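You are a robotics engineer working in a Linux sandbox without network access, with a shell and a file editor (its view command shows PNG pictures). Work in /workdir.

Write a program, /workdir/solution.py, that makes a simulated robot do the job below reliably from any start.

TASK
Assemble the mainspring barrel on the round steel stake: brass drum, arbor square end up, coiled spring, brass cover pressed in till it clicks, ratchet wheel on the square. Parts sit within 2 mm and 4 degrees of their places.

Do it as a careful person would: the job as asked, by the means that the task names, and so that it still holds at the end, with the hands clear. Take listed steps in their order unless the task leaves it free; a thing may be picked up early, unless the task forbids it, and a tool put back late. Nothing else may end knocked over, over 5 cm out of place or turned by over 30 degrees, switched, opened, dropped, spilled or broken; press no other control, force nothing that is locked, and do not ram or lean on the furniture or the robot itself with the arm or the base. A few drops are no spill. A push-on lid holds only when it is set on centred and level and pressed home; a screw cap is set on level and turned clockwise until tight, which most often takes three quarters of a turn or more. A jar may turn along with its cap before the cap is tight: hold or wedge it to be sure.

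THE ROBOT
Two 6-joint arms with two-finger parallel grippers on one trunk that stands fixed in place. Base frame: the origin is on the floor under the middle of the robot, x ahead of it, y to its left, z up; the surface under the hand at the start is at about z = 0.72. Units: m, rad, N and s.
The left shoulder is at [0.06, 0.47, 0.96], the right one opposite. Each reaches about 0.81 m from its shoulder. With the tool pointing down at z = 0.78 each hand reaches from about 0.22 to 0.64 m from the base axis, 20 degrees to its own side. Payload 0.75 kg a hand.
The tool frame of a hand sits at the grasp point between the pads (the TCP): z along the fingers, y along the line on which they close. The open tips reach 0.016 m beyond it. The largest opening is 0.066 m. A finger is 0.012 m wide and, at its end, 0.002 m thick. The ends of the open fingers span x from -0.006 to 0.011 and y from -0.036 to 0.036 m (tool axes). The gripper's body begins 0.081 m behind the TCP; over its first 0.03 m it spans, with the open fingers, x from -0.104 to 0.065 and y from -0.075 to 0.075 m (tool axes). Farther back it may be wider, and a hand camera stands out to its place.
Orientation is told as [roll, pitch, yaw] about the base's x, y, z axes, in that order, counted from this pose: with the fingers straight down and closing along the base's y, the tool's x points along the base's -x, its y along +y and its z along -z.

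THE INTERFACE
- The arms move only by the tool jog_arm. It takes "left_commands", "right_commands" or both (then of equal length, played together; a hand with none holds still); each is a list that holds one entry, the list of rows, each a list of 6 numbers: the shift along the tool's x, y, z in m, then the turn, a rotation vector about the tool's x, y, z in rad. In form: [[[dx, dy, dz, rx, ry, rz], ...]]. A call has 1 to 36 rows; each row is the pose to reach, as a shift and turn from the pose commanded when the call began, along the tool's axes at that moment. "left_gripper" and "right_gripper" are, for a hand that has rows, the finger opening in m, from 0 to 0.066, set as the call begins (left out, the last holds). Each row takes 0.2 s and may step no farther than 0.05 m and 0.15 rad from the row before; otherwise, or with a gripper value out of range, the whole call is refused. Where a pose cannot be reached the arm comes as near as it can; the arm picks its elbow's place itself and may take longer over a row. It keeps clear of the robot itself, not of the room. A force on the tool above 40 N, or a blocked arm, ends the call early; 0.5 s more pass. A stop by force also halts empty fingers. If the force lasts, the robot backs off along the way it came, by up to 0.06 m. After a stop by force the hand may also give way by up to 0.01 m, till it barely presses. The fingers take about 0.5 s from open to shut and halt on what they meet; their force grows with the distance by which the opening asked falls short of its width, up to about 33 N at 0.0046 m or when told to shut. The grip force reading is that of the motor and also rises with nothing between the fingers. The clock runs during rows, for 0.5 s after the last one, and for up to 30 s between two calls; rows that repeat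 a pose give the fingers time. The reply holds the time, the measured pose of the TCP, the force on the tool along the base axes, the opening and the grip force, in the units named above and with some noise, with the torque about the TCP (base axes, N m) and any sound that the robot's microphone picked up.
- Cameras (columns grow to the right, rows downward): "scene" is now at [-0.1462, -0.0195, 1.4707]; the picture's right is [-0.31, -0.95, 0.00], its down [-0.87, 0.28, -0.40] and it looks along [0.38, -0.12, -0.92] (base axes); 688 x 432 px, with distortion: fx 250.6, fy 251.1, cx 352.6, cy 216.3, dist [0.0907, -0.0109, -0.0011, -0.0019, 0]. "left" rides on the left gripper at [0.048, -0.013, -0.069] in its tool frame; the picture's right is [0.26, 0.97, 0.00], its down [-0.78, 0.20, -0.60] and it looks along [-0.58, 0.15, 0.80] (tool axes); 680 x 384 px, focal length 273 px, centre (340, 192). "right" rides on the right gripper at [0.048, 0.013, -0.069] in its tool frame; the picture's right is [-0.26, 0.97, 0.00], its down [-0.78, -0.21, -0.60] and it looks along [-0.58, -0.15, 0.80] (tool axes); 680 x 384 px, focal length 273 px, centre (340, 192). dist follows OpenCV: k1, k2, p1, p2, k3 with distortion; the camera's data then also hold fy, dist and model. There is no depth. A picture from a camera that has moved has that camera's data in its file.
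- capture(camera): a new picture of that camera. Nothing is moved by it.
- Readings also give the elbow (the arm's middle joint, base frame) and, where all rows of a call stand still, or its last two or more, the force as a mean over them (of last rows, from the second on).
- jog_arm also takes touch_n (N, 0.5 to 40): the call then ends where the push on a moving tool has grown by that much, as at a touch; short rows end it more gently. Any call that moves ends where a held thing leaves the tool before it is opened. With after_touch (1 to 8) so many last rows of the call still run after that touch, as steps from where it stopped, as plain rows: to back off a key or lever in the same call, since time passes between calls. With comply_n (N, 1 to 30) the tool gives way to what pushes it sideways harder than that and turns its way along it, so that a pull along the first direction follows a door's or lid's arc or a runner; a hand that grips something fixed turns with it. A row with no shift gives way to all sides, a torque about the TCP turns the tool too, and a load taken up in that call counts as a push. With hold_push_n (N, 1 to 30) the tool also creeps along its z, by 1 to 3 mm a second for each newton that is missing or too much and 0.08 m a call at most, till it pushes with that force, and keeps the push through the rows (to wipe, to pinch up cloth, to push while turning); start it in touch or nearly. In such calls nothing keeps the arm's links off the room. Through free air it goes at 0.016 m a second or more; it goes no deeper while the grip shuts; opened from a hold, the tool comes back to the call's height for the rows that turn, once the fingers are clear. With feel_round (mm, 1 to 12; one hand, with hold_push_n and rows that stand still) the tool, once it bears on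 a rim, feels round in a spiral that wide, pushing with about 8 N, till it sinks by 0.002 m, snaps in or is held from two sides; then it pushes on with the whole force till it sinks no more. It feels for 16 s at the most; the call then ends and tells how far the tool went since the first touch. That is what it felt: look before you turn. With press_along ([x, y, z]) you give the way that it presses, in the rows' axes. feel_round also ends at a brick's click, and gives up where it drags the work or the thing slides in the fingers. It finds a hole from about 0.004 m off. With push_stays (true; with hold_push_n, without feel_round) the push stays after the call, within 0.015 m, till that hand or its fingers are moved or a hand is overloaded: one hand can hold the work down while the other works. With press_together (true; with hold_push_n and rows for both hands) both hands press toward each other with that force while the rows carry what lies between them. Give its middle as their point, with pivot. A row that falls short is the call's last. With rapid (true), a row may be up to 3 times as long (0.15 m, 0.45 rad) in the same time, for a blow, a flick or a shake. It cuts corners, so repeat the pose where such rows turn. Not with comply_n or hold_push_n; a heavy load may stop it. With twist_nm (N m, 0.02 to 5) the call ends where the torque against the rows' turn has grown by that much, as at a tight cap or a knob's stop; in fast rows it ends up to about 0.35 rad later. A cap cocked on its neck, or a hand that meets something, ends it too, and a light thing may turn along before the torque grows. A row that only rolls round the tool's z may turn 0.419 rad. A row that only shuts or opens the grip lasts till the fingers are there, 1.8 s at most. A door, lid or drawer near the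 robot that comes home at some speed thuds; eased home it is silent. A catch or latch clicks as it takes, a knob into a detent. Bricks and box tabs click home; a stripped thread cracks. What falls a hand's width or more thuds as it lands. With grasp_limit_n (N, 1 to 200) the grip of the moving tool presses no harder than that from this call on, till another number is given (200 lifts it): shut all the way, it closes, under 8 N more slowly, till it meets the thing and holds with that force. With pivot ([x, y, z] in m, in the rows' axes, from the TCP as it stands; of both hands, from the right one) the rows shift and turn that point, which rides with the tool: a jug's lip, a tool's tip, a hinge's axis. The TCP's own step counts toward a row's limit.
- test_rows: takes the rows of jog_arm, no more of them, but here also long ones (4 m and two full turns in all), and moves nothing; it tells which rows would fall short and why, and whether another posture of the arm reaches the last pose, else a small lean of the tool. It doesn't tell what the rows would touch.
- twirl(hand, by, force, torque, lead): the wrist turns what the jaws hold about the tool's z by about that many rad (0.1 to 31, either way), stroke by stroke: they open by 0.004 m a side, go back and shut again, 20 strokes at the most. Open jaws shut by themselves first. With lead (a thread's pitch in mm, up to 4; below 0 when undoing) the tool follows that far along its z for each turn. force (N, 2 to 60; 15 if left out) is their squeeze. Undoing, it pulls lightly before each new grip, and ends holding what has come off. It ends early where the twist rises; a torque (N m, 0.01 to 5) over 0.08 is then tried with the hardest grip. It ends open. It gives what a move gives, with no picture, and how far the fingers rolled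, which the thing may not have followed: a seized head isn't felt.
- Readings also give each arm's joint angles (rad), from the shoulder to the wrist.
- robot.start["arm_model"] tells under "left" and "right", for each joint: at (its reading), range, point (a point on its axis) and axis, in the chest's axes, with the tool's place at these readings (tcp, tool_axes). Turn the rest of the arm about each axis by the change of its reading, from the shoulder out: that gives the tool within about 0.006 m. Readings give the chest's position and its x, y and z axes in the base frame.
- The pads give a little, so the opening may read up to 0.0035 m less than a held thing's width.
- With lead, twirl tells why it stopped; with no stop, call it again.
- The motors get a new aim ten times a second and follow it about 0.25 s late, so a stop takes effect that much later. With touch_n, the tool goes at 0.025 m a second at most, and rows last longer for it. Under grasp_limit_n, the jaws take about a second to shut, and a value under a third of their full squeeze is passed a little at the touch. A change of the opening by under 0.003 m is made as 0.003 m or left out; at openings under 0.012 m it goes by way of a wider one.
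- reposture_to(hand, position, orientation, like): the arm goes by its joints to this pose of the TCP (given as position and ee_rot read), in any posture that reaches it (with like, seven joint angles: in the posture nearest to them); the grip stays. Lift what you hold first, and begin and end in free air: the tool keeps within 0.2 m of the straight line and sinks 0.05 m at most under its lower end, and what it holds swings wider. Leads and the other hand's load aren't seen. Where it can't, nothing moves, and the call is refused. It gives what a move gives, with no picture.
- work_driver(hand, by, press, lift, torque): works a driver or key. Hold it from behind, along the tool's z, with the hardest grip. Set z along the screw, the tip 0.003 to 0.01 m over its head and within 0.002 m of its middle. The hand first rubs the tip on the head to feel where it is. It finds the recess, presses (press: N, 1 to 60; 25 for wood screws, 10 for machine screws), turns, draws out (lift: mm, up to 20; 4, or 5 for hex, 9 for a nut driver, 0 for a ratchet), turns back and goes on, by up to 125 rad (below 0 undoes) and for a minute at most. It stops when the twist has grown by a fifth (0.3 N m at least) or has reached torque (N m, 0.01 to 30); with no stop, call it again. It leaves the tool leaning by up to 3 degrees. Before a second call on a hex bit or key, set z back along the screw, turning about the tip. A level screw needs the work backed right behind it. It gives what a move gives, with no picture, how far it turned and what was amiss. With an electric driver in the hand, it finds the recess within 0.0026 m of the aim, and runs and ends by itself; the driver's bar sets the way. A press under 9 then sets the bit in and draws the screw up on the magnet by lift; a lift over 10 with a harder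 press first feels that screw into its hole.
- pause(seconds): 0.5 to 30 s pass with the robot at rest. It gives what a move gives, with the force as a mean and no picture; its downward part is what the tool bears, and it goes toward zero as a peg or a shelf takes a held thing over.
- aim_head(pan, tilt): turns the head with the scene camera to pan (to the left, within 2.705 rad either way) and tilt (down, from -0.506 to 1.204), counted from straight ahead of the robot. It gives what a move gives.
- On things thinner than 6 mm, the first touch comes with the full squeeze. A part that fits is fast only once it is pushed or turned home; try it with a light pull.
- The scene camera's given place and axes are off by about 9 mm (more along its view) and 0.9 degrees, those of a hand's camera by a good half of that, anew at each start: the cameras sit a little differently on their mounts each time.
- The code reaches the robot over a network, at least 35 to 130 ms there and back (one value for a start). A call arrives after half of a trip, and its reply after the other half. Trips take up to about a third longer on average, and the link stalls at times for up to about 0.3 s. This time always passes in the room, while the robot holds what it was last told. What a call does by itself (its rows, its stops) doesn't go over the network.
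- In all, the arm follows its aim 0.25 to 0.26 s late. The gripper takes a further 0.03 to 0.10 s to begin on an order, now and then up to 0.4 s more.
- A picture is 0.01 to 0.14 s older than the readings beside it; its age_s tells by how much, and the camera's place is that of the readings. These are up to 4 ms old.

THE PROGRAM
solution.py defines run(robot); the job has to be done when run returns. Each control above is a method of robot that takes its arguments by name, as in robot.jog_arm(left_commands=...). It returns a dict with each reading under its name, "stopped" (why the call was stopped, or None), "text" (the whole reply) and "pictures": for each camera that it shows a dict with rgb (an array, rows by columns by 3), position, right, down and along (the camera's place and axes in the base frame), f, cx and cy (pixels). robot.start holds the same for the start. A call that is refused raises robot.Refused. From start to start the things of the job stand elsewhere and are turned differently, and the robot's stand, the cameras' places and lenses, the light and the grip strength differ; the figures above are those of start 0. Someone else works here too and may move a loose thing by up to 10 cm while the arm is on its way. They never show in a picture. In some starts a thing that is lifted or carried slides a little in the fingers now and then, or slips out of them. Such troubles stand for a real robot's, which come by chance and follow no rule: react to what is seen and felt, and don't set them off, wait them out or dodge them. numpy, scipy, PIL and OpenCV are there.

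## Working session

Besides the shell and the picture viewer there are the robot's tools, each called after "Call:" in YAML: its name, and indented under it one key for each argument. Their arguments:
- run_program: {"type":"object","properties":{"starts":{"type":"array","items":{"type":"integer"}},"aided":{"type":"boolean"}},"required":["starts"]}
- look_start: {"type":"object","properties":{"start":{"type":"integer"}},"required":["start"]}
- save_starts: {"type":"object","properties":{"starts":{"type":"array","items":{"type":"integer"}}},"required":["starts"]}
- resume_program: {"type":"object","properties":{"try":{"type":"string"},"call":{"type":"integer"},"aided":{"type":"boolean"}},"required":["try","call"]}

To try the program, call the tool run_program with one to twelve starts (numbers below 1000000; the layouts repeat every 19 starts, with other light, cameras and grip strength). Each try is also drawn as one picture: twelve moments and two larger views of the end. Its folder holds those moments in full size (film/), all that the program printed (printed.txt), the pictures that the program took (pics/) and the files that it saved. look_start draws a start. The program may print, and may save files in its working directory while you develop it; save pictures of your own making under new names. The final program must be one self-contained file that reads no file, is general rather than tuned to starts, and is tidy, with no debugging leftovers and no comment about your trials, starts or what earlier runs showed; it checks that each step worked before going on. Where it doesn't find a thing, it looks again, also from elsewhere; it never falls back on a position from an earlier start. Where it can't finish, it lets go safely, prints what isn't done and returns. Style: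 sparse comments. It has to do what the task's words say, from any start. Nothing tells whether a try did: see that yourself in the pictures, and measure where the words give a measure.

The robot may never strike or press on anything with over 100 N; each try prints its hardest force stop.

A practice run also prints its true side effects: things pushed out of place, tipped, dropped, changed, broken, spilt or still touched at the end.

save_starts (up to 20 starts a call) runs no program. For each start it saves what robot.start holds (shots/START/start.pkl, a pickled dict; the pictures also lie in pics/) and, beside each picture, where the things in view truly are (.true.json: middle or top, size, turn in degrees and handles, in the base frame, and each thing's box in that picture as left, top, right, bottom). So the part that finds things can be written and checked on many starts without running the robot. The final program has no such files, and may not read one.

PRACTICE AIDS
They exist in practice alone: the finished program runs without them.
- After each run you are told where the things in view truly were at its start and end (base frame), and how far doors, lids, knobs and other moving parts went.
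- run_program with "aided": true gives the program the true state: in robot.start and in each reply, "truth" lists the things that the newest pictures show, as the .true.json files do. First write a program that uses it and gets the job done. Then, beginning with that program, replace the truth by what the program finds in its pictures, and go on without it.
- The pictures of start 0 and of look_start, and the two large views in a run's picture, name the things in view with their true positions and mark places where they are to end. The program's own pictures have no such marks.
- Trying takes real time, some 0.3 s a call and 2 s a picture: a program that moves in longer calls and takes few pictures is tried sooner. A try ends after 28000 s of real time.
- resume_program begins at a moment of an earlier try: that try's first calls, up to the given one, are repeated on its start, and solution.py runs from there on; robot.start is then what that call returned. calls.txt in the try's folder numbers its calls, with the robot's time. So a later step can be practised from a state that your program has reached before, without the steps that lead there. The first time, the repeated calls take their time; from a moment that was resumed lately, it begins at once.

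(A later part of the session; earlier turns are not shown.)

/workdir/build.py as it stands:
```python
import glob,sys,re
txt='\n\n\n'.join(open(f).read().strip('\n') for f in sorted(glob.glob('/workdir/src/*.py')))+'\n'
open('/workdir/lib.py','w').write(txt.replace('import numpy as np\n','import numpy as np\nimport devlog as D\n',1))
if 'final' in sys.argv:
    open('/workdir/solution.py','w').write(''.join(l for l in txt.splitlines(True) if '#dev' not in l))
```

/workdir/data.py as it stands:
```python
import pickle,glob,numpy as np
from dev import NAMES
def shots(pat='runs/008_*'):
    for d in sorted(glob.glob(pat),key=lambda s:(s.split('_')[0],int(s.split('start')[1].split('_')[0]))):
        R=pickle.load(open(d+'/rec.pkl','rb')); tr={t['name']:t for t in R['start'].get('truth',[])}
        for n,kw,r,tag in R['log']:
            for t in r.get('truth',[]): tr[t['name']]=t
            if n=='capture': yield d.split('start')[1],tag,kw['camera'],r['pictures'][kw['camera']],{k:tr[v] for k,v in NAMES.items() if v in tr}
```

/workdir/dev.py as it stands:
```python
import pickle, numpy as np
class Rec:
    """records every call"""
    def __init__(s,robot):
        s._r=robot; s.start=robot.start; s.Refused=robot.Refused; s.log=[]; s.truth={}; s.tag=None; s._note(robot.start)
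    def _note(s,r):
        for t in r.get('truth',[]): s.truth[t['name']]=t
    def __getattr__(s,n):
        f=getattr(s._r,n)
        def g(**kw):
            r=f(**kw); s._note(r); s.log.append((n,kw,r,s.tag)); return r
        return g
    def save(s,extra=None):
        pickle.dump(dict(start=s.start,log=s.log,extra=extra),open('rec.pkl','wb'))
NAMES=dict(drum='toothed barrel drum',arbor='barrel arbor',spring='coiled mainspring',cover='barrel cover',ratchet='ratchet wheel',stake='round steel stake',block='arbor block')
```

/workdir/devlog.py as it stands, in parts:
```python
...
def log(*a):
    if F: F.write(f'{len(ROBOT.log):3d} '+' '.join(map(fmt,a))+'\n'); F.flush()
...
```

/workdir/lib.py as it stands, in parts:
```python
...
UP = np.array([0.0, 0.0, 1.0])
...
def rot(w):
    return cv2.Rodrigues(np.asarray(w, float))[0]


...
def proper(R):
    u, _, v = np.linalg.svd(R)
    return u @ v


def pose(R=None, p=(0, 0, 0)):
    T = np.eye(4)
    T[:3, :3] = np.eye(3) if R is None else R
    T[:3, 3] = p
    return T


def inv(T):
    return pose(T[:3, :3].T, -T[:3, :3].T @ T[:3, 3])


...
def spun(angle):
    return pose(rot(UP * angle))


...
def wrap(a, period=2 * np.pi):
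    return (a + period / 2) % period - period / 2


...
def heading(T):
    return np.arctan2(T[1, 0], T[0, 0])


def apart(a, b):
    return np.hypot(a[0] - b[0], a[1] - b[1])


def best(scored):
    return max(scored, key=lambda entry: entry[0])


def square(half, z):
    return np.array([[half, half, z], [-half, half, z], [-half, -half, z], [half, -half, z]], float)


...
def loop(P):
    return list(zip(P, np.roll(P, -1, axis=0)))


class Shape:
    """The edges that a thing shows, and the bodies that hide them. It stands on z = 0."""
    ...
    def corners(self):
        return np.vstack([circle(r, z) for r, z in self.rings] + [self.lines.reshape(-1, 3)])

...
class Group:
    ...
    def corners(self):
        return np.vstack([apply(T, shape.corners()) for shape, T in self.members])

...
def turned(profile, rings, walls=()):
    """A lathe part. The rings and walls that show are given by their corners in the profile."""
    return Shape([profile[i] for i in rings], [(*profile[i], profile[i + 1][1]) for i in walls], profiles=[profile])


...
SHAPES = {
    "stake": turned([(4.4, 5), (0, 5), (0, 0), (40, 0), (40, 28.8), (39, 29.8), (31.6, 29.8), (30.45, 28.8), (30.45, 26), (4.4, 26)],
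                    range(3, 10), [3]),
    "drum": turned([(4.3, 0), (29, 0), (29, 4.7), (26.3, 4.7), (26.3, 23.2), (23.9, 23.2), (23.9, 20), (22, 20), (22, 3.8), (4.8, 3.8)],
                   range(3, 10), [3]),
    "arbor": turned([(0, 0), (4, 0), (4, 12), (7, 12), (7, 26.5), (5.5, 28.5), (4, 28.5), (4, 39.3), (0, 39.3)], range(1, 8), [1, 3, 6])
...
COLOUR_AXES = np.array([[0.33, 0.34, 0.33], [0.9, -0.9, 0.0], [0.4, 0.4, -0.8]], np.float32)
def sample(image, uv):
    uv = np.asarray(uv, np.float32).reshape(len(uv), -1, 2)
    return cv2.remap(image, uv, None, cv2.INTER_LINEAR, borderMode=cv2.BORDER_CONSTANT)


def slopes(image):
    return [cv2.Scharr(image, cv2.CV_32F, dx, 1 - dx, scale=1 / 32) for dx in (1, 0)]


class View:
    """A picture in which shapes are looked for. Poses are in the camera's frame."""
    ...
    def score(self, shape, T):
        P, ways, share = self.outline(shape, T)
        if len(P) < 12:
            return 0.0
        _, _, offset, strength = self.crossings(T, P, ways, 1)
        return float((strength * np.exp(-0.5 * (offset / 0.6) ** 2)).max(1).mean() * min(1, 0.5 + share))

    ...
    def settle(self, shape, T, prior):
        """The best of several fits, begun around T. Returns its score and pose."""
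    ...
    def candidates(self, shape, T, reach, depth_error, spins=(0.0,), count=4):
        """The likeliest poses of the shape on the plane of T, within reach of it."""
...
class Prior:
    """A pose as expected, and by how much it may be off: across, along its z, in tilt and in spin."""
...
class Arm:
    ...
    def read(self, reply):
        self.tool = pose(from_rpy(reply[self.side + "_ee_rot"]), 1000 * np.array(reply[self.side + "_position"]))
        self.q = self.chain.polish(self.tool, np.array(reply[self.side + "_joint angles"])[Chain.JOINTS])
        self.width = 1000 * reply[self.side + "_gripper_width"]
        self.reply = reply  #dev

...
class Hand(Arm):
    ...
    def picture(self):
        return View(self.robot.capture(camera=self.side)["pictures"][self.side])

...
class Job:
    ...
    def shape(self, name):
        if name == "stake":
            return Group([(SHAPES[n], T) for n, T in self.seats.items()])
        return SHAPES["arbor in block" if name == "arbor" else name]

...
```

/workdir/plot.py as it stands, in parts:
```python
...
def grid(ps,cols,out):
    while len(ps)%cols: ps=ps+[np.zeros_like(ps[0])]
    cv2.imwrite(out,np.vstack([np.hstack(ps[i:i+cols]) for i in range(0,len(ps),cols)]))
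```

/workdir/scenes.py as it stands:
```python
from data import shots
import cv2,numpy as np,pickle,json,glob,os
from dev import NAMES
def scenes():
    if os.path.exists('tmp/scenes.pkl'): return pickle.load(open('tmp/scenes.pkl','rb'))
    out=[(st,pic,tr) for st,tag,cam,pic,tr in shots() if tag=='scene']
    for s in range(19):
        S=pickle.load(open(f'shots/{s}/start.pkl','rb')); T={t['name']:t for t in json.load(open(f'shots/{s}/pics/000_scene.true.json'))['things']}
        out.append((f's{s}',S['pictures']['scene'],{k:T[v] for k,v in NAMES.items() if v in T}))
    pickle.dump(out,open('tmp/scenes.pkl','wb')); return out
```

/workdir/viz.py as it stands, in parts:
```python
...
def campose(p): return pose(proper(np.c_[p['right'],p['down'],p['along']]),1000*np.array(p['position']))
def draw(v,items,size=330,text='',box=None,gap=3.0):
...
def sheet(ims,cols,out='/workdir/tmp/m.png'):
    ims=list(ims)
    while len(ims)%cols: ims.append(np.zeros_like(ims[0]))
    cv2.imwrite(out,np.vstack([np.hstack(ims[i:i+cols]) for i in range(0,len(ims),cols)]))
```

```bash
cd /workdir; cat > src/g_survey.py <<'E'
TABLE = 720.0
# A thing's radius and middle height as seen from afar; its tint (red over blue, green, lightness) and that tint's spread.
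Look = namedtuple("Look", "radius height tint spread")
LOOKS = {
    "stake": Look(42, 16, (0.0, -0.006, -0.2), (0.06, 0.014, 0.3)),
    "drum": Look(28, 11, (0.36, 0.04, -0.35), (0.09, 0.022, 0.5)),
    "arbor": Look(35, 12, (0.11, -0.024, -0.5), (0.08, 0.013, 0.35)),
    "spring": Look(22, 8, (-0.09, -0.033, -0.95), (0.08, 0.025, 0.4)),
    "cover": Look(22, 2, (0.19, 0.04, -0.05), (0.08, 0.014, 0.35)),
    "ratchet": Look(16, 3, (0.015, -0.005, -0.2), (0.06, 0.014, 0.35)),
}


def tints(rgb):
    red, green, blue = np.moveaxis(rgb, -1, 0)
    total = red + green + blue + 30
    return np.stack([(red - blue) / total, (green - (red + blue) / 2) / total, np.log(total)], -1)


def disc_mean(image, inner, outer):
    span = np.arange(-int(outer) - 1, int(outer) + 2)
    r = np.hypot(span, span[:, None])
    kernel = ((r >= inner) & (r <= outer)).astype(np.float32)
    return cv2.filter2D(image, -1, kernel / kernel.sum())


class Survey:
    """The head camera's picture as a map of the table."""

    CELL = 2.0

    def __init__(self, picture):
        self.eye = 1000 * np.array(picture["position"])
        x, y = np.mgrid[190:760:self.CELL, -500:500:self.CELL]
        self.grid = np.dstack([x, y, np.full_like(x, TABLE)])
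        rays = (self.grid - self.eye).reshape(-1, 3) @ proper(np.c_[picture["right"], picture["down"], picture["along"]])
        K = np.array([[picture["f"], 0, picture["cx"] - 0.5], [0, picture.get("fy", picture["f"]), picture["cy"] - 0.5], [0, 0, 1]])
        uv = cv2.projectPoints(rays, np.zeros(3), np.zeros(3), K, np.array(picture.get("dist", np.zeros(5)), float))[0]
        self.tint = tints(sample(picture["rgb"].astype(np.float32), uv.reshape(*x.shape, 2)))
        middle = np.median(self.tint[(x > 300) & (x < 600) & (np.abs(y) < 300)], axis=0)
        self.tint -= middle * [0, 1, 1]

    def find(self, name, doubted):
        """The likeliest place of a thing. Doubted holds the middles and radii of areas that count less."""
        look = LOOKS[name]
        alike = np.exp(-0.5 * (((self.tint - look.tint) / look.spread) ** 2).sum(2)).astype(np.float32)
        r = look.radius / self.CELL
        response = disc_mean(alike, 0, r) - 1.5 * disc_mean(alike, 1.1 * r + 2, 1.1 * r + 8)
        feet = self.grid + (self.eye - self.grid) * [1, 1, 0] * look.height / (self.eye[2] - TABLE)
        for point, radius in doubted:
            response[apart(np.moveaxis(feet, -1, 0), point) < radius] *= 0.2
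        self.peak = response.max()  #dev
        return feet.reshape(-1, 3)[response.argmax()]
E
python3 build.py; python3 - <<'E'
from scenes import *
from lib import *
import time
for st,pic,tr in scenes():
    t=time.time(); S=Survey(pic); o=f'{st:4s}'
    for n in LOOKS:
        if n not in tr: o+=' |    -         '; continue
        c=1000*np.array(tr[n]['centre']); p=S.find(n,[]); a=S.peak; d=apart(p,c)
        q=S.find(n,[(c,55)]); o+=f' | {d:3.0f} {a:.2f}/{S.peak:.2f}'+('!' if d>40 else ' ')
    print(o)
print(time.time()-t)
E
```

```text
1    |  18 0.79/0.39  |   9 0.60/0.19  |  14 0.50/0.33  |  16 0.44/0.14  |  16 0.74/0.15  |  14 0.60/0.25 
2    |  31 0.58/0.28  |  19 0.49/0.20  |  36 0.46/0.19  |  19 0.40/0.11  |  18 0.49/0.12  |  17 0.51/0.25 
4    |  11 0.66/0.38  |   2 0.45/0.14  |   9 0.55/0.30  |  10 0.43/0.15  |   0 0.76/0.15  |   3 0.50/0.22 
6    | 233 0.42/0.42! |   8 0.35/0.18  |   5 0.36/0.22  |   4 0.33/0.12  |   7 0.41/0.09  |   9 0.50/0.25 
7    |  13 0.26/0.11  |  15 0.31/0.06  |   8 0.22/0.16  |  14 0.57/0.35  |  13 0.49/0.21  | 477 0.30/0.30!
10   |  32 0.47/0.32  |  24 0.52/0.10  |  25 0.64/0.29  |  32 0.44/0.15  |  28 0.29/0.07  |  25 0.36/0.20 
11   |  13 0.80/0.40  |  14 0.55/0.11  |  11 0.55/0.30  |  15 0.53/0.19  |  12 0.80/0.17  |  12 0.71/0.25 
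15   |  11 0.61/0.28  |  21 0.52/0.10  |  17 0.53/0.24  |  15 0.51/0.23  |  19 0.61/0.21  |  16 0.61/0.23 
17   |  13 0.66/0.31  |  19 0.61/0.12  |  11 0.57/0.24  |  18 0.53/0.24  |  16 0.77/0.15  |  22 0.42/0.17 
22   |  20 0.70/0.40  |  23 0.65/0.13  |  20 0.51/0.34  |  23 0.36/0.12  |  25 0.73/0.15  |  26 0.46/0.25 
24   |   8 0.67/0.35  |   5 0.48/0.13  |   9 0.59/0.22  |   3 0.58/0.14  |   7 0.58/0.12  |   5 0.59/0.39 
28   |  17 0.42/0.34  |  11 0.44/0.13  |  11 0.40/0.23  |  12 0.44/0.22  |  14 0.32/0.11  |  13 0.52/0.22 
s0   |   6 0.41/0.39  |   2 0.53/0.11  |   4 0.38/0.28  |   1 0.30/0.14  |   3 0.27/0.14  |   2 0.34/0.32 
s1   |  22 0.78/0.37  |  14 0.62/0.23  |  13 0.55/0.25  |  21 0.45/0.14  |  20 0.76/0.15  | 627 0.61/0.61!
s2   |  31 0.61/0.31  |  19 0.48/0.20  |  34 0.46/0.20  |  17 0.43/0.12  |  18 0.59/0.12  |  17 0.48/0.24 
s3   |  29 0.82/0.37  |  31 0.71/0.14  |  30 0.56/0.24  |  32 0.46/0.15  |  32 0.79/0.16  |  32 0.69/0.33 
s4   |  11 0.68/0.40  |   3 0.42/0.13  |   9 0.58/0.26  |   9 0.44/0.19  |   4 0.77/0.15  |   4 0.54/0.25 
s5   |   3 0.45/0.20  |  20 0.35/0.25  |  11 0.35/0.21  |  10 0.19/0.10  |  11 0.47/0.27  | 251 0.32/0.32!
s6   |   2 0.48/0.38  |   6 0.27/0.16  |   8 0.36/0.24  |   6 0.37/0.16  |   5 0.39/0.12  | 488 0.47/0.47!
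s7   | 401 0.26/0.26! |  13 0.30/0.06  |   6 0.23/0.19  |  13 0.55/0.34  |  11 0.51/0.21  | 458 0.29/0.29!
s8   |   6 0.57/0.39  |   4 0.46/0.11  |   7 0.63/0.27  |   4 0.54/0.15  |   2 0.77/0.18  |   3 0.57/0.54 
s9   |   6 0.73/0.33  |   2 0.60/0.13  |   4 0.57/0.24  |   3 0.35/0.14  |   5 0.74/0.15  |   5 0.67/0.37 
s10  |  31 0.56/0.45  |  26 0.58/0.12  |  27 0.64/0.24  | 349 0.38/0.38! |  28 0.42/0.13  |  26 0.41/0.39 
s11  |  15 0.80/0.32  |  14 0.57/0.11  |  13 0.62/0.32  |  15 0.48/0.18  |  11 0.80/0.16  |  12 0.66/0.44 
s12  |   3 0.58/0.29  |  16 0.61/0.17  |  19 0.36/0.29  |   5 0.52/0.10  |   9 0.43/0.19  | 510 0.55/0.55!
s13  |  29 0.77/0.34  |  18 0.67/0.13  |  24 0.64/0.32  |  22 0.57/0.22  |  23 0.71/0.15  |  21 0.42/0.30 
s14  |  17 0.82/0.34  |  14 0.67/0.13  |  19 0.62/0.26  |  16 0.42/0.19  |  13 0.80/0.16  |  12 0.68/0.26 
s15  |  11 0.60/0.29  |  19 0.50/0.10  |  19 0.45/0.25  |  15 0.51/0.18  |  19 0.55/0.19  |  18 0.57/0.39 
s16  |  18 0.71/0.29  |  18 0.71/0.14  |  16 0.52/0.30  |  13 0.53/0.20  |  15 0.74/0.15  |  18 0.63/0.47 
s17  |  13 0.72/0.31  |  20 0.62/0.12  |  13 0.56/0.19  |  18 0.56/0.26  |  16 0.75/0.15  |  22 0.46/0.19 
s18  |   2 0.72/0.36  |   7 0.61/0.12  |   9 0.50/0.22  |   4 0.57/0.29  |   1 0.78/0.16  |   9 0.56/0.50 
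0.24491572380065918
```

```bash
cd /workdir; cat > tmp/t.py <<'E'
from scenes import *
from lib import *
import time
def ringresp(top,r):
    gx,gy=slopes(cv2.GaussianBlur(top@COLOUR_AXES.T,(0,0),1.0))
    xx,yy,xy=(gx*gx).sum(2),(gy*gy).sum(2),(gx*gy).sum(2)
    span=np.arange(-int(1.3*r)-2,int(1.3*r)+3); z=span+1j*span[:,None]
    k=np.exp(-0.5*((np.abs(z)-r)/(0.1*r+.5))**2); k=k/k.sum()*np.exp(2j*np.angle(z))
    return cv2.filter2D((xx-yy)/(xx+yy+9),-1,k.real)+cv2.filter2D(2*xy/(xx+yy+9),-1,k.imag)
RES={}
for st,pic,tr in scenes():
    S=Survey(pic)
    rays=(S.grid-S.eye).reshape(-1,3)@proper(np.c_[pic["right"],pic["down"],pic["along"]])
    K=np.array([[pic["f"],0,pic["cx"]-0.5],[0,pic["fy"],pic["cy"]-0.5],[0,0,1]])
    uv=cv2.projectPoints(rays,np.zeros(3),np.zeros(3),K,np.array(pic['dist'],float))[0]
    top=sample(pic['rgb'].astype(np.float32),uv.reshape(*S.grid.shape[:2],2))
    for n,look in LOOKS.items():
        if n not in tr: continue
        c=1000*np.array(tr[n]['centre']); r=look.radius/2
        feet=S.grid+(S.eye-S.grid)*[1,1,0]*look.height/(S.eye[2]-TABLE); near=apart(np.moveaxis(feet,-1,0),c)<50
        d2=(((S.tint-look.tint)/look.spread)**2).sum(2).astype(np.float32)
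        rr=np.maximum(ringresp(top,r),0)
        for nm,alike in (('gauss',np.exp(-.5*d2)),('cauchy',1/(1+d2/2)),('wide',np.exp(-.25*d2))):
            resp=np.maximum(disc_mean(alike,0,r)-1.5*disc_mean(alike,1.1*r+2,1.1*r+8),0); r2=np.maximum(disc_mean(alike,0,r)-1.*disc_mean(alike,1.1*r+2,1.1*r+8),0)
            for vn,R in (('plain',resp),('ring',resp*rr),('ring1',r2*rr),('in*ring',disc_mean(alike,0,r)*rr)):
                RES.setdefault((nm,vn),{}).setdefault(n,[]).append(R[near].max()/max(R[~near].max(),1e-6))
for k,v in RES.items():
    print(k,' | '.join(f'{n} {min(x[:12]):.2f} {min(x[12:]):.2f} {np.median(x):.1f}' for n,x in v.items()))
E
PYTHONPATH=. python3 tmp/t.py
```

```text
Traceback (most recent call last):
  File "/workdir/tmp/t.py", line 1, in <module>
    from scenes import *
  File "/workdir/scenes.py", line 2, in <module>
    import cv2,numpy as np,pickle,json,glob,os
ModuleNotFoundError: No module named 'cv2'
```

```bash
cd /workdir; echo $PYTHONPATH; python3 < tmp/t.py
```

```text
('gauss', 'plain') stake 0.98 0.71 2.0 | drum 1.89 1.41 4.2 | arbor 1.38 1.24 2.0 | spring 1.60 0.94 2.6 | cover 2.35 1.72 4.7 | ratchet 0.91 0.71 1.8
('gauss', 'ring') stake 1.61 1.41 3.6 | drum 2.05 1.57 7.8 | arbor 1.56 1.56 4.0 | spring 2.93 2.04 6.4 | cover 5.85 3.19 11.0 | ratchet 2.19 1.58 4.6
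('gauss', 'ring1') stake 1.31 1.48 2.7 | drum 1.97 1.51 7.5 | arbor 1.42 1.42 3.1 | spring 2.45 1.96 5.9 | cover 4.92 2.95 8.4 | ratchet 2.31 1.51 2.9
('gauss', 'in*ring') stake 0.95 0.99 1.8 | drum 1.84 1.43 7.1 | arbor 1.18 1.25 1.9 | spring 1.85 1.68 3.9 | cover 2.50 1.90 5.6 | ratchet 0.97 0.94 1.8
('cauchy', 'plain') stake 1.21 0.22 2.5 | drum 2.44 1.90 6.8 | arbor 1.10 1.47 2.4 | spring 2.16 1.17 3.3 | cover 2.66 1.72 7.2 | ratchet 0.66 0.27 2.2
('cauchy', 'ring') stake 1.99 0.43 4.9 | drum 3.52 2.39 9.7 | arbor 2.89 1.87 6.1 | spring 3.96 2.51 8.0 | cover 5.47 3.64 20.9 | ratchet 4.78 0.62 5.0
('cauchy', 'ring1') stake 1.50 1.43 2.8 | drum 1.87 1.43 4.9 | arbor 1.62 1.55 3.0 | spring 2.65 2.20 4.9 | cover 3.85 2.63 6.8 | ratchet 2.23 1.55 2.8
('cauchy', 'in*ring') stake 1.14 1.22 1.7 | drum 1.42 1.13 3.3 | arbor 1.05 0.97 1.7 | spring 1.83 1.66 2.8 | cover 1.55 1.32 2.6 | ratchet 1.15 1.22 2.1
('wide', 'plain') stake 1.43 0.23 2.2 | drum 1.83 1.46 3.3 | arbor 0.81 1.31 2.0 | spring 2.00 1.20 2.3 | cover 1.56 1.59 3.7 | ratchet 0.15 0.00 1.8
('wide', 'ring') stake 2.33 0.45 4.2 | drum 1.81 1.54 4.6 | arbor 1.96 1.76 3.6 | spring 3.65 2.55 5.4 | cover 3.22 2.92 8.8 | ratchet 0.69 0.00 4.1
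('wide', 'ring1') stake 1.74 1.34 2.8 | drum 1.65 1.31 3.9 | arbor 1.69 1.55 2.8 | spring 2.63 2.27 4.3 | cover 3.39 2.42 5.7 | ratchet 1.78 1.36 3.0
('wide', 'in*ring') stake 1.19 1.33 1.7 | drum 1.42 1.15 3.5 | arbor 1.06 1.00 1.7 | spring 1.74 1.68 2.7 | cover 1.81 1.38 3.1 | ratchet 1.30 1.30 2.0
```

```bash
cd /workdir; python3 - <<'E'
s=open('src/g_survey.py').read()
a=s.index('def disc_mean'); b=s.index('class Survey')
s=s[:a]+'''def ring_mean(image, inner, outer):
    """Around each pixel. Complex values are directions at twice their angle, and count as far as they point outward."""
    span = np.arange(-int(outer) - 1, int(outer) + 2)
    z = span + 1j * span[:, None]
    kernel = 1.0 * (np.abs(z) >= inner) * (np.abs(z) <= outer)
    kernel = kernel / kernel.sum() * (np.exp(2j * np.angle(z)) if np.iscomplexobj(image) else 1)
    return cv2.filter2D(image.real, -1, kernel.real) + cv2.filter2D(image.imag, -1, kernel.imag)


'''+s[b:]
s=s.replace('''        self.tint = tints(sample(picture["rgb"].astype(np.float32), uv.reshape(*x.shape, 2)))
''','''        top = sample(picture["rgb"].astype(np.float32), uv.reshape(*x.shape, 2))
        gx, gy = slopes(cv2.GaussianBlur(top @ COLOUR_AXES.T, (0, 0), 1.0))
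        self.edges = ((gx + 1j * gy) ** 2).sum(2) / ((gx ** 2 + gy ** 2).sum(2) + 9)
        self.tint = tints(top)
''')
s=s.replace('''        response = disc_mean(alike, 0, r) - 1.5 * disc_mean(alike, 1.1 * r + 2, 1.1 * r + 8)
''','''        response = np.maximum(ring_mean(alike, 0, r) - 1.5 * ring_mean(alike, 1.1 * r + 2, 1.1 * r + 8), 0)
        response *= ring_mean(self.edges, 0.85 * r - 0.7, 1.15 * r + 0.7)
''')
open('src/g_survey.py','w').write(s)
E
python3 build.py; python3 - <<'E'
from scenes import *
from lib import *
R={}
for st,pic,tr in scenes():
    S=Survey(pic)
    for n in LOOKS:
        if n not in tr: continue
        c=1000*np.array(tr[n]['centre']); p=S.find(n,[]); a=S.peak; d=apart(p,c); S.find(n,[(c,55)]); R.setdefault(n,[]).append((d,a,a/S.peak))
for n,v in R.items(): v=np.array(v); print(n,v[:,0].max().round(),v[:,1].min().round(2),v[:,2].min().round(2))
E
python3 - <<'E'
from lib import *
from data import shots
from viz import campose
import time
HOLE=Shape(lines=loop(square(2.9,11)))
rng=np.random.default_rng(0); o={}
for st,tag,cam,pic,tr in shots():
    if isinstance(tag,tuple) and tag[0] in('ratchet','arbor'):
        n=tag[0]; v=View(pic); C=campose(pic); t=tr[n]; sh=SHAPES['ratchet' if n=='ratchet' else 'arbor in block']; mid=sh.corners()[:,2].mean()
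        T0=inv(C)@pose(rot(UP*rng.uniform(0,6)),np.r_[1000*np.array(t['centre'][:2]),720 if n=='ratchet' else 730]); t0=time.time()
        sp=np.arange(3)*np.pi/36 if n=='ratchet' else np.arange(12)*np.pi/24
        cs=v.candidates(sh,T0,35,10,sp,3)
        sc,T=best([(0,T0)]+[v.settle(sh,c,Prior(c,8,8,.07,.1,mid)) for c in cs]); hs=[0,0]
        if n=='ratchet':
            al=[(v.score(HOLE,T@spun(k*np.pi/12)),T@spun(k*np.pi/12)) for k in range(6)]; T=best(al)[1]; hs=sorted(a[0] for a in al)
        W=C@T; o.setdefault(tag,[]).append(f"{sc:.2f}/{np.degrees(wrap(heading(W)-np.radians(t['yaw']),np.pi/2)):.0f}"+(f"({hs[-1]:.1f},{hs[-2]:.1f})" if n=='ratchet' else ''))
for k,v in o.items(): print(k,' '.join(v))
print(time.time()-t0)
E
```

```text
stake 35.0 0.12 1.38
drum 29.0 0.12 1.6
arbor 36.0 0.1 1.56
spring 32.0 0.16 2.09
cover 32.0 0.21 3.38
ratchet 32.0 0.17 1.55
('arbor', 65, 0.38062404137555494) 0.68/1
('arbor', 23, 0.38062404137555494) 0.69/1
('ratchet', 80, 0.38293274067066846) 0.52/-3(0.8,0.4)
('ratchet', 38, 0.38293274067066846) 0.46/-3(0.8,0.3)
('arbor', 65, 0.3186595081805008) 0.68/-0
('arbor', 23, 0.3186595081805008) 0.69/-0
('ratchet', 80, 0.19078332031086126) 0.43/-1(0.8,0.4)
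('ratchet', 38, 0.19078332031086126) 0.46/-1(0.9,0.3)
('arbor', 65, 0.14755069374519608) 0.50/-5
('arbor', 23, 0.14755069374519608) 0.56/-5
('ratchet', 80, 0.13625509038962463) 0.38/0(0.7,0.4)
('ratchet', 38, 0.13625509038962463) 0.37/0(0.8,0.3)
('arbor', 65, 0.14680281852404775) 0.69/1
('arbor', 23, 0.14680281852404775) 0.72/1
('ratchet', 80, 0.26692436929378843) 0.43/-2(0.9,0.4)
('ratchet', 38, 0.26692436929378843) 0.41/-2(0.9,0.4)
('arbor', 65, 0.2615487910006097) 0.48/5
('arbor', 23, 0.2615487910006097) 0.68/5
('ratchet', 80, 0.4344610122540899) 0.39/2(0.9,0.3)
('ratchet', 38, 0.4344610122540899) 0.47/2(0.9,0.3)
('arbor', 65, 0.496608089055253) 0.64/-5
('arbor', 23, 0.496608089055253) 0.68/-5
('ratchet', 80, 0.29435102736558744) 0.39/-3(0.8,0.4)
('ratchet', 38, 0.29435102736558744) 0.38/-3(0.8,0.4)
('arbor', 65, 0.2765889774368038) 0.61/-6
('arbor', 23, 0.2765889774368038) 0.60/-6
('ratchet', 80, 0.32345067638388075) 0.41/-5(0.5,0.4)
('ratchet', 38, 0.32345067638388075) 0.43/-6(0.7,0.3)
('arbor', 65, 0.12030651774319562) 0.69/4
('arbor', 23, 0.12030651774319562) 0.28/5
('ratchet', 80, 0.45733960554108555) 0.08/40(0.1,0.1)
('ratchet', 38, 0.45733960554108555) 0.11/43(0.1,0.1)
('arbor', 65, 0.46742350870382876) 0.64/3
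('arbor', 23, 0.46742350870382876) 0.61/3
('ratchet', 80, 0.3543405706412421) 0.12/-38(0.2,0.1)
('ratchet', 38, 0.3543405706412421) 0.11/-29(0.1,0.0)
('arbor', 65, 0.16747367550413061) 0.60/0
('arbor', 23, 0.16747367550413061) 0.62/0
('ratchet', 80, 0.38335167220021865) 0.47/4(0.9,0.3)
('ratchet', 38, 0.38335167220021865) 0.48/4(0.9,0.3)
('arbor', 65, 0.3671384383005145) 0.72/-8
('arbor', 23, 0.3671384383005145) 0.44/-8
('ratchet', 80, 0.4734168838744406) 0.37/-6(0.8,0.3)
('ratchet', 38, 0.4734168838744406) 0.10/9(0.1,0.0)
('arbor', 65, 0.3150302379342992) 0.68/-2
('arbor', 23, 0.3150302379342992) 0.73/-2
('ratchet', 80, 0.07853072507134568) 0.08/22(0.0,0.0)
('ratchet', 38, 0.07853072507134568) 0.33/-3(0.8,0.4)
0.4989349842071533
```

```bash
cd /workdir; python3 - <<'E'
from lib import *
from data import shots
from viz import campose,draw,sheet
HOLE=Shape(lines=loop(square(2.9,11)))
PL=turned([(3.2,0),(15.5,0),(15.5,3),(7.5,3),(7.5,11),(3.2,11)],[2,3,4,5],[3])
ims=[]
for st,tag,cam,pic,tr in shots():
    if isinstance(tag,tuple) and tag[0]=='ratchet':
        n=tag[0]; v=View(pic); C=campose(pic); t=tr[n]; sh=SHAPES['ratchet']; mid=5
        T0=inv(C)@pose(None,np.r_[1000*np.array(t['centre'][:2]),720])
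        cs=v.candidates(PL,T0,35,10,(0.,),3)
        s0,T=best([(0,T0)]+[v.settle(PL,c,Prior(c,8,8,.07,1e-4,mid)) for c in cs])
        sc,T=best([v.settle(sh,T@spun(k*np.pi/36),Prior(T,2,4,.05,.1,mid)) for k in range(3)])
        al=[(v.score(HOLE,T@spun(k*np.pi/12)),T@spun(k*np.pi/12)) for k in range(6)]; T=best(al)[1]
        ims.append(draw(v,[(sh,T)],200,f'{st} {tag[1]} {s0:.2f} {v.score(sh,T):.2f}',gap=1.5))
sheet(ims,8)
E
```

```text
(no output)
```

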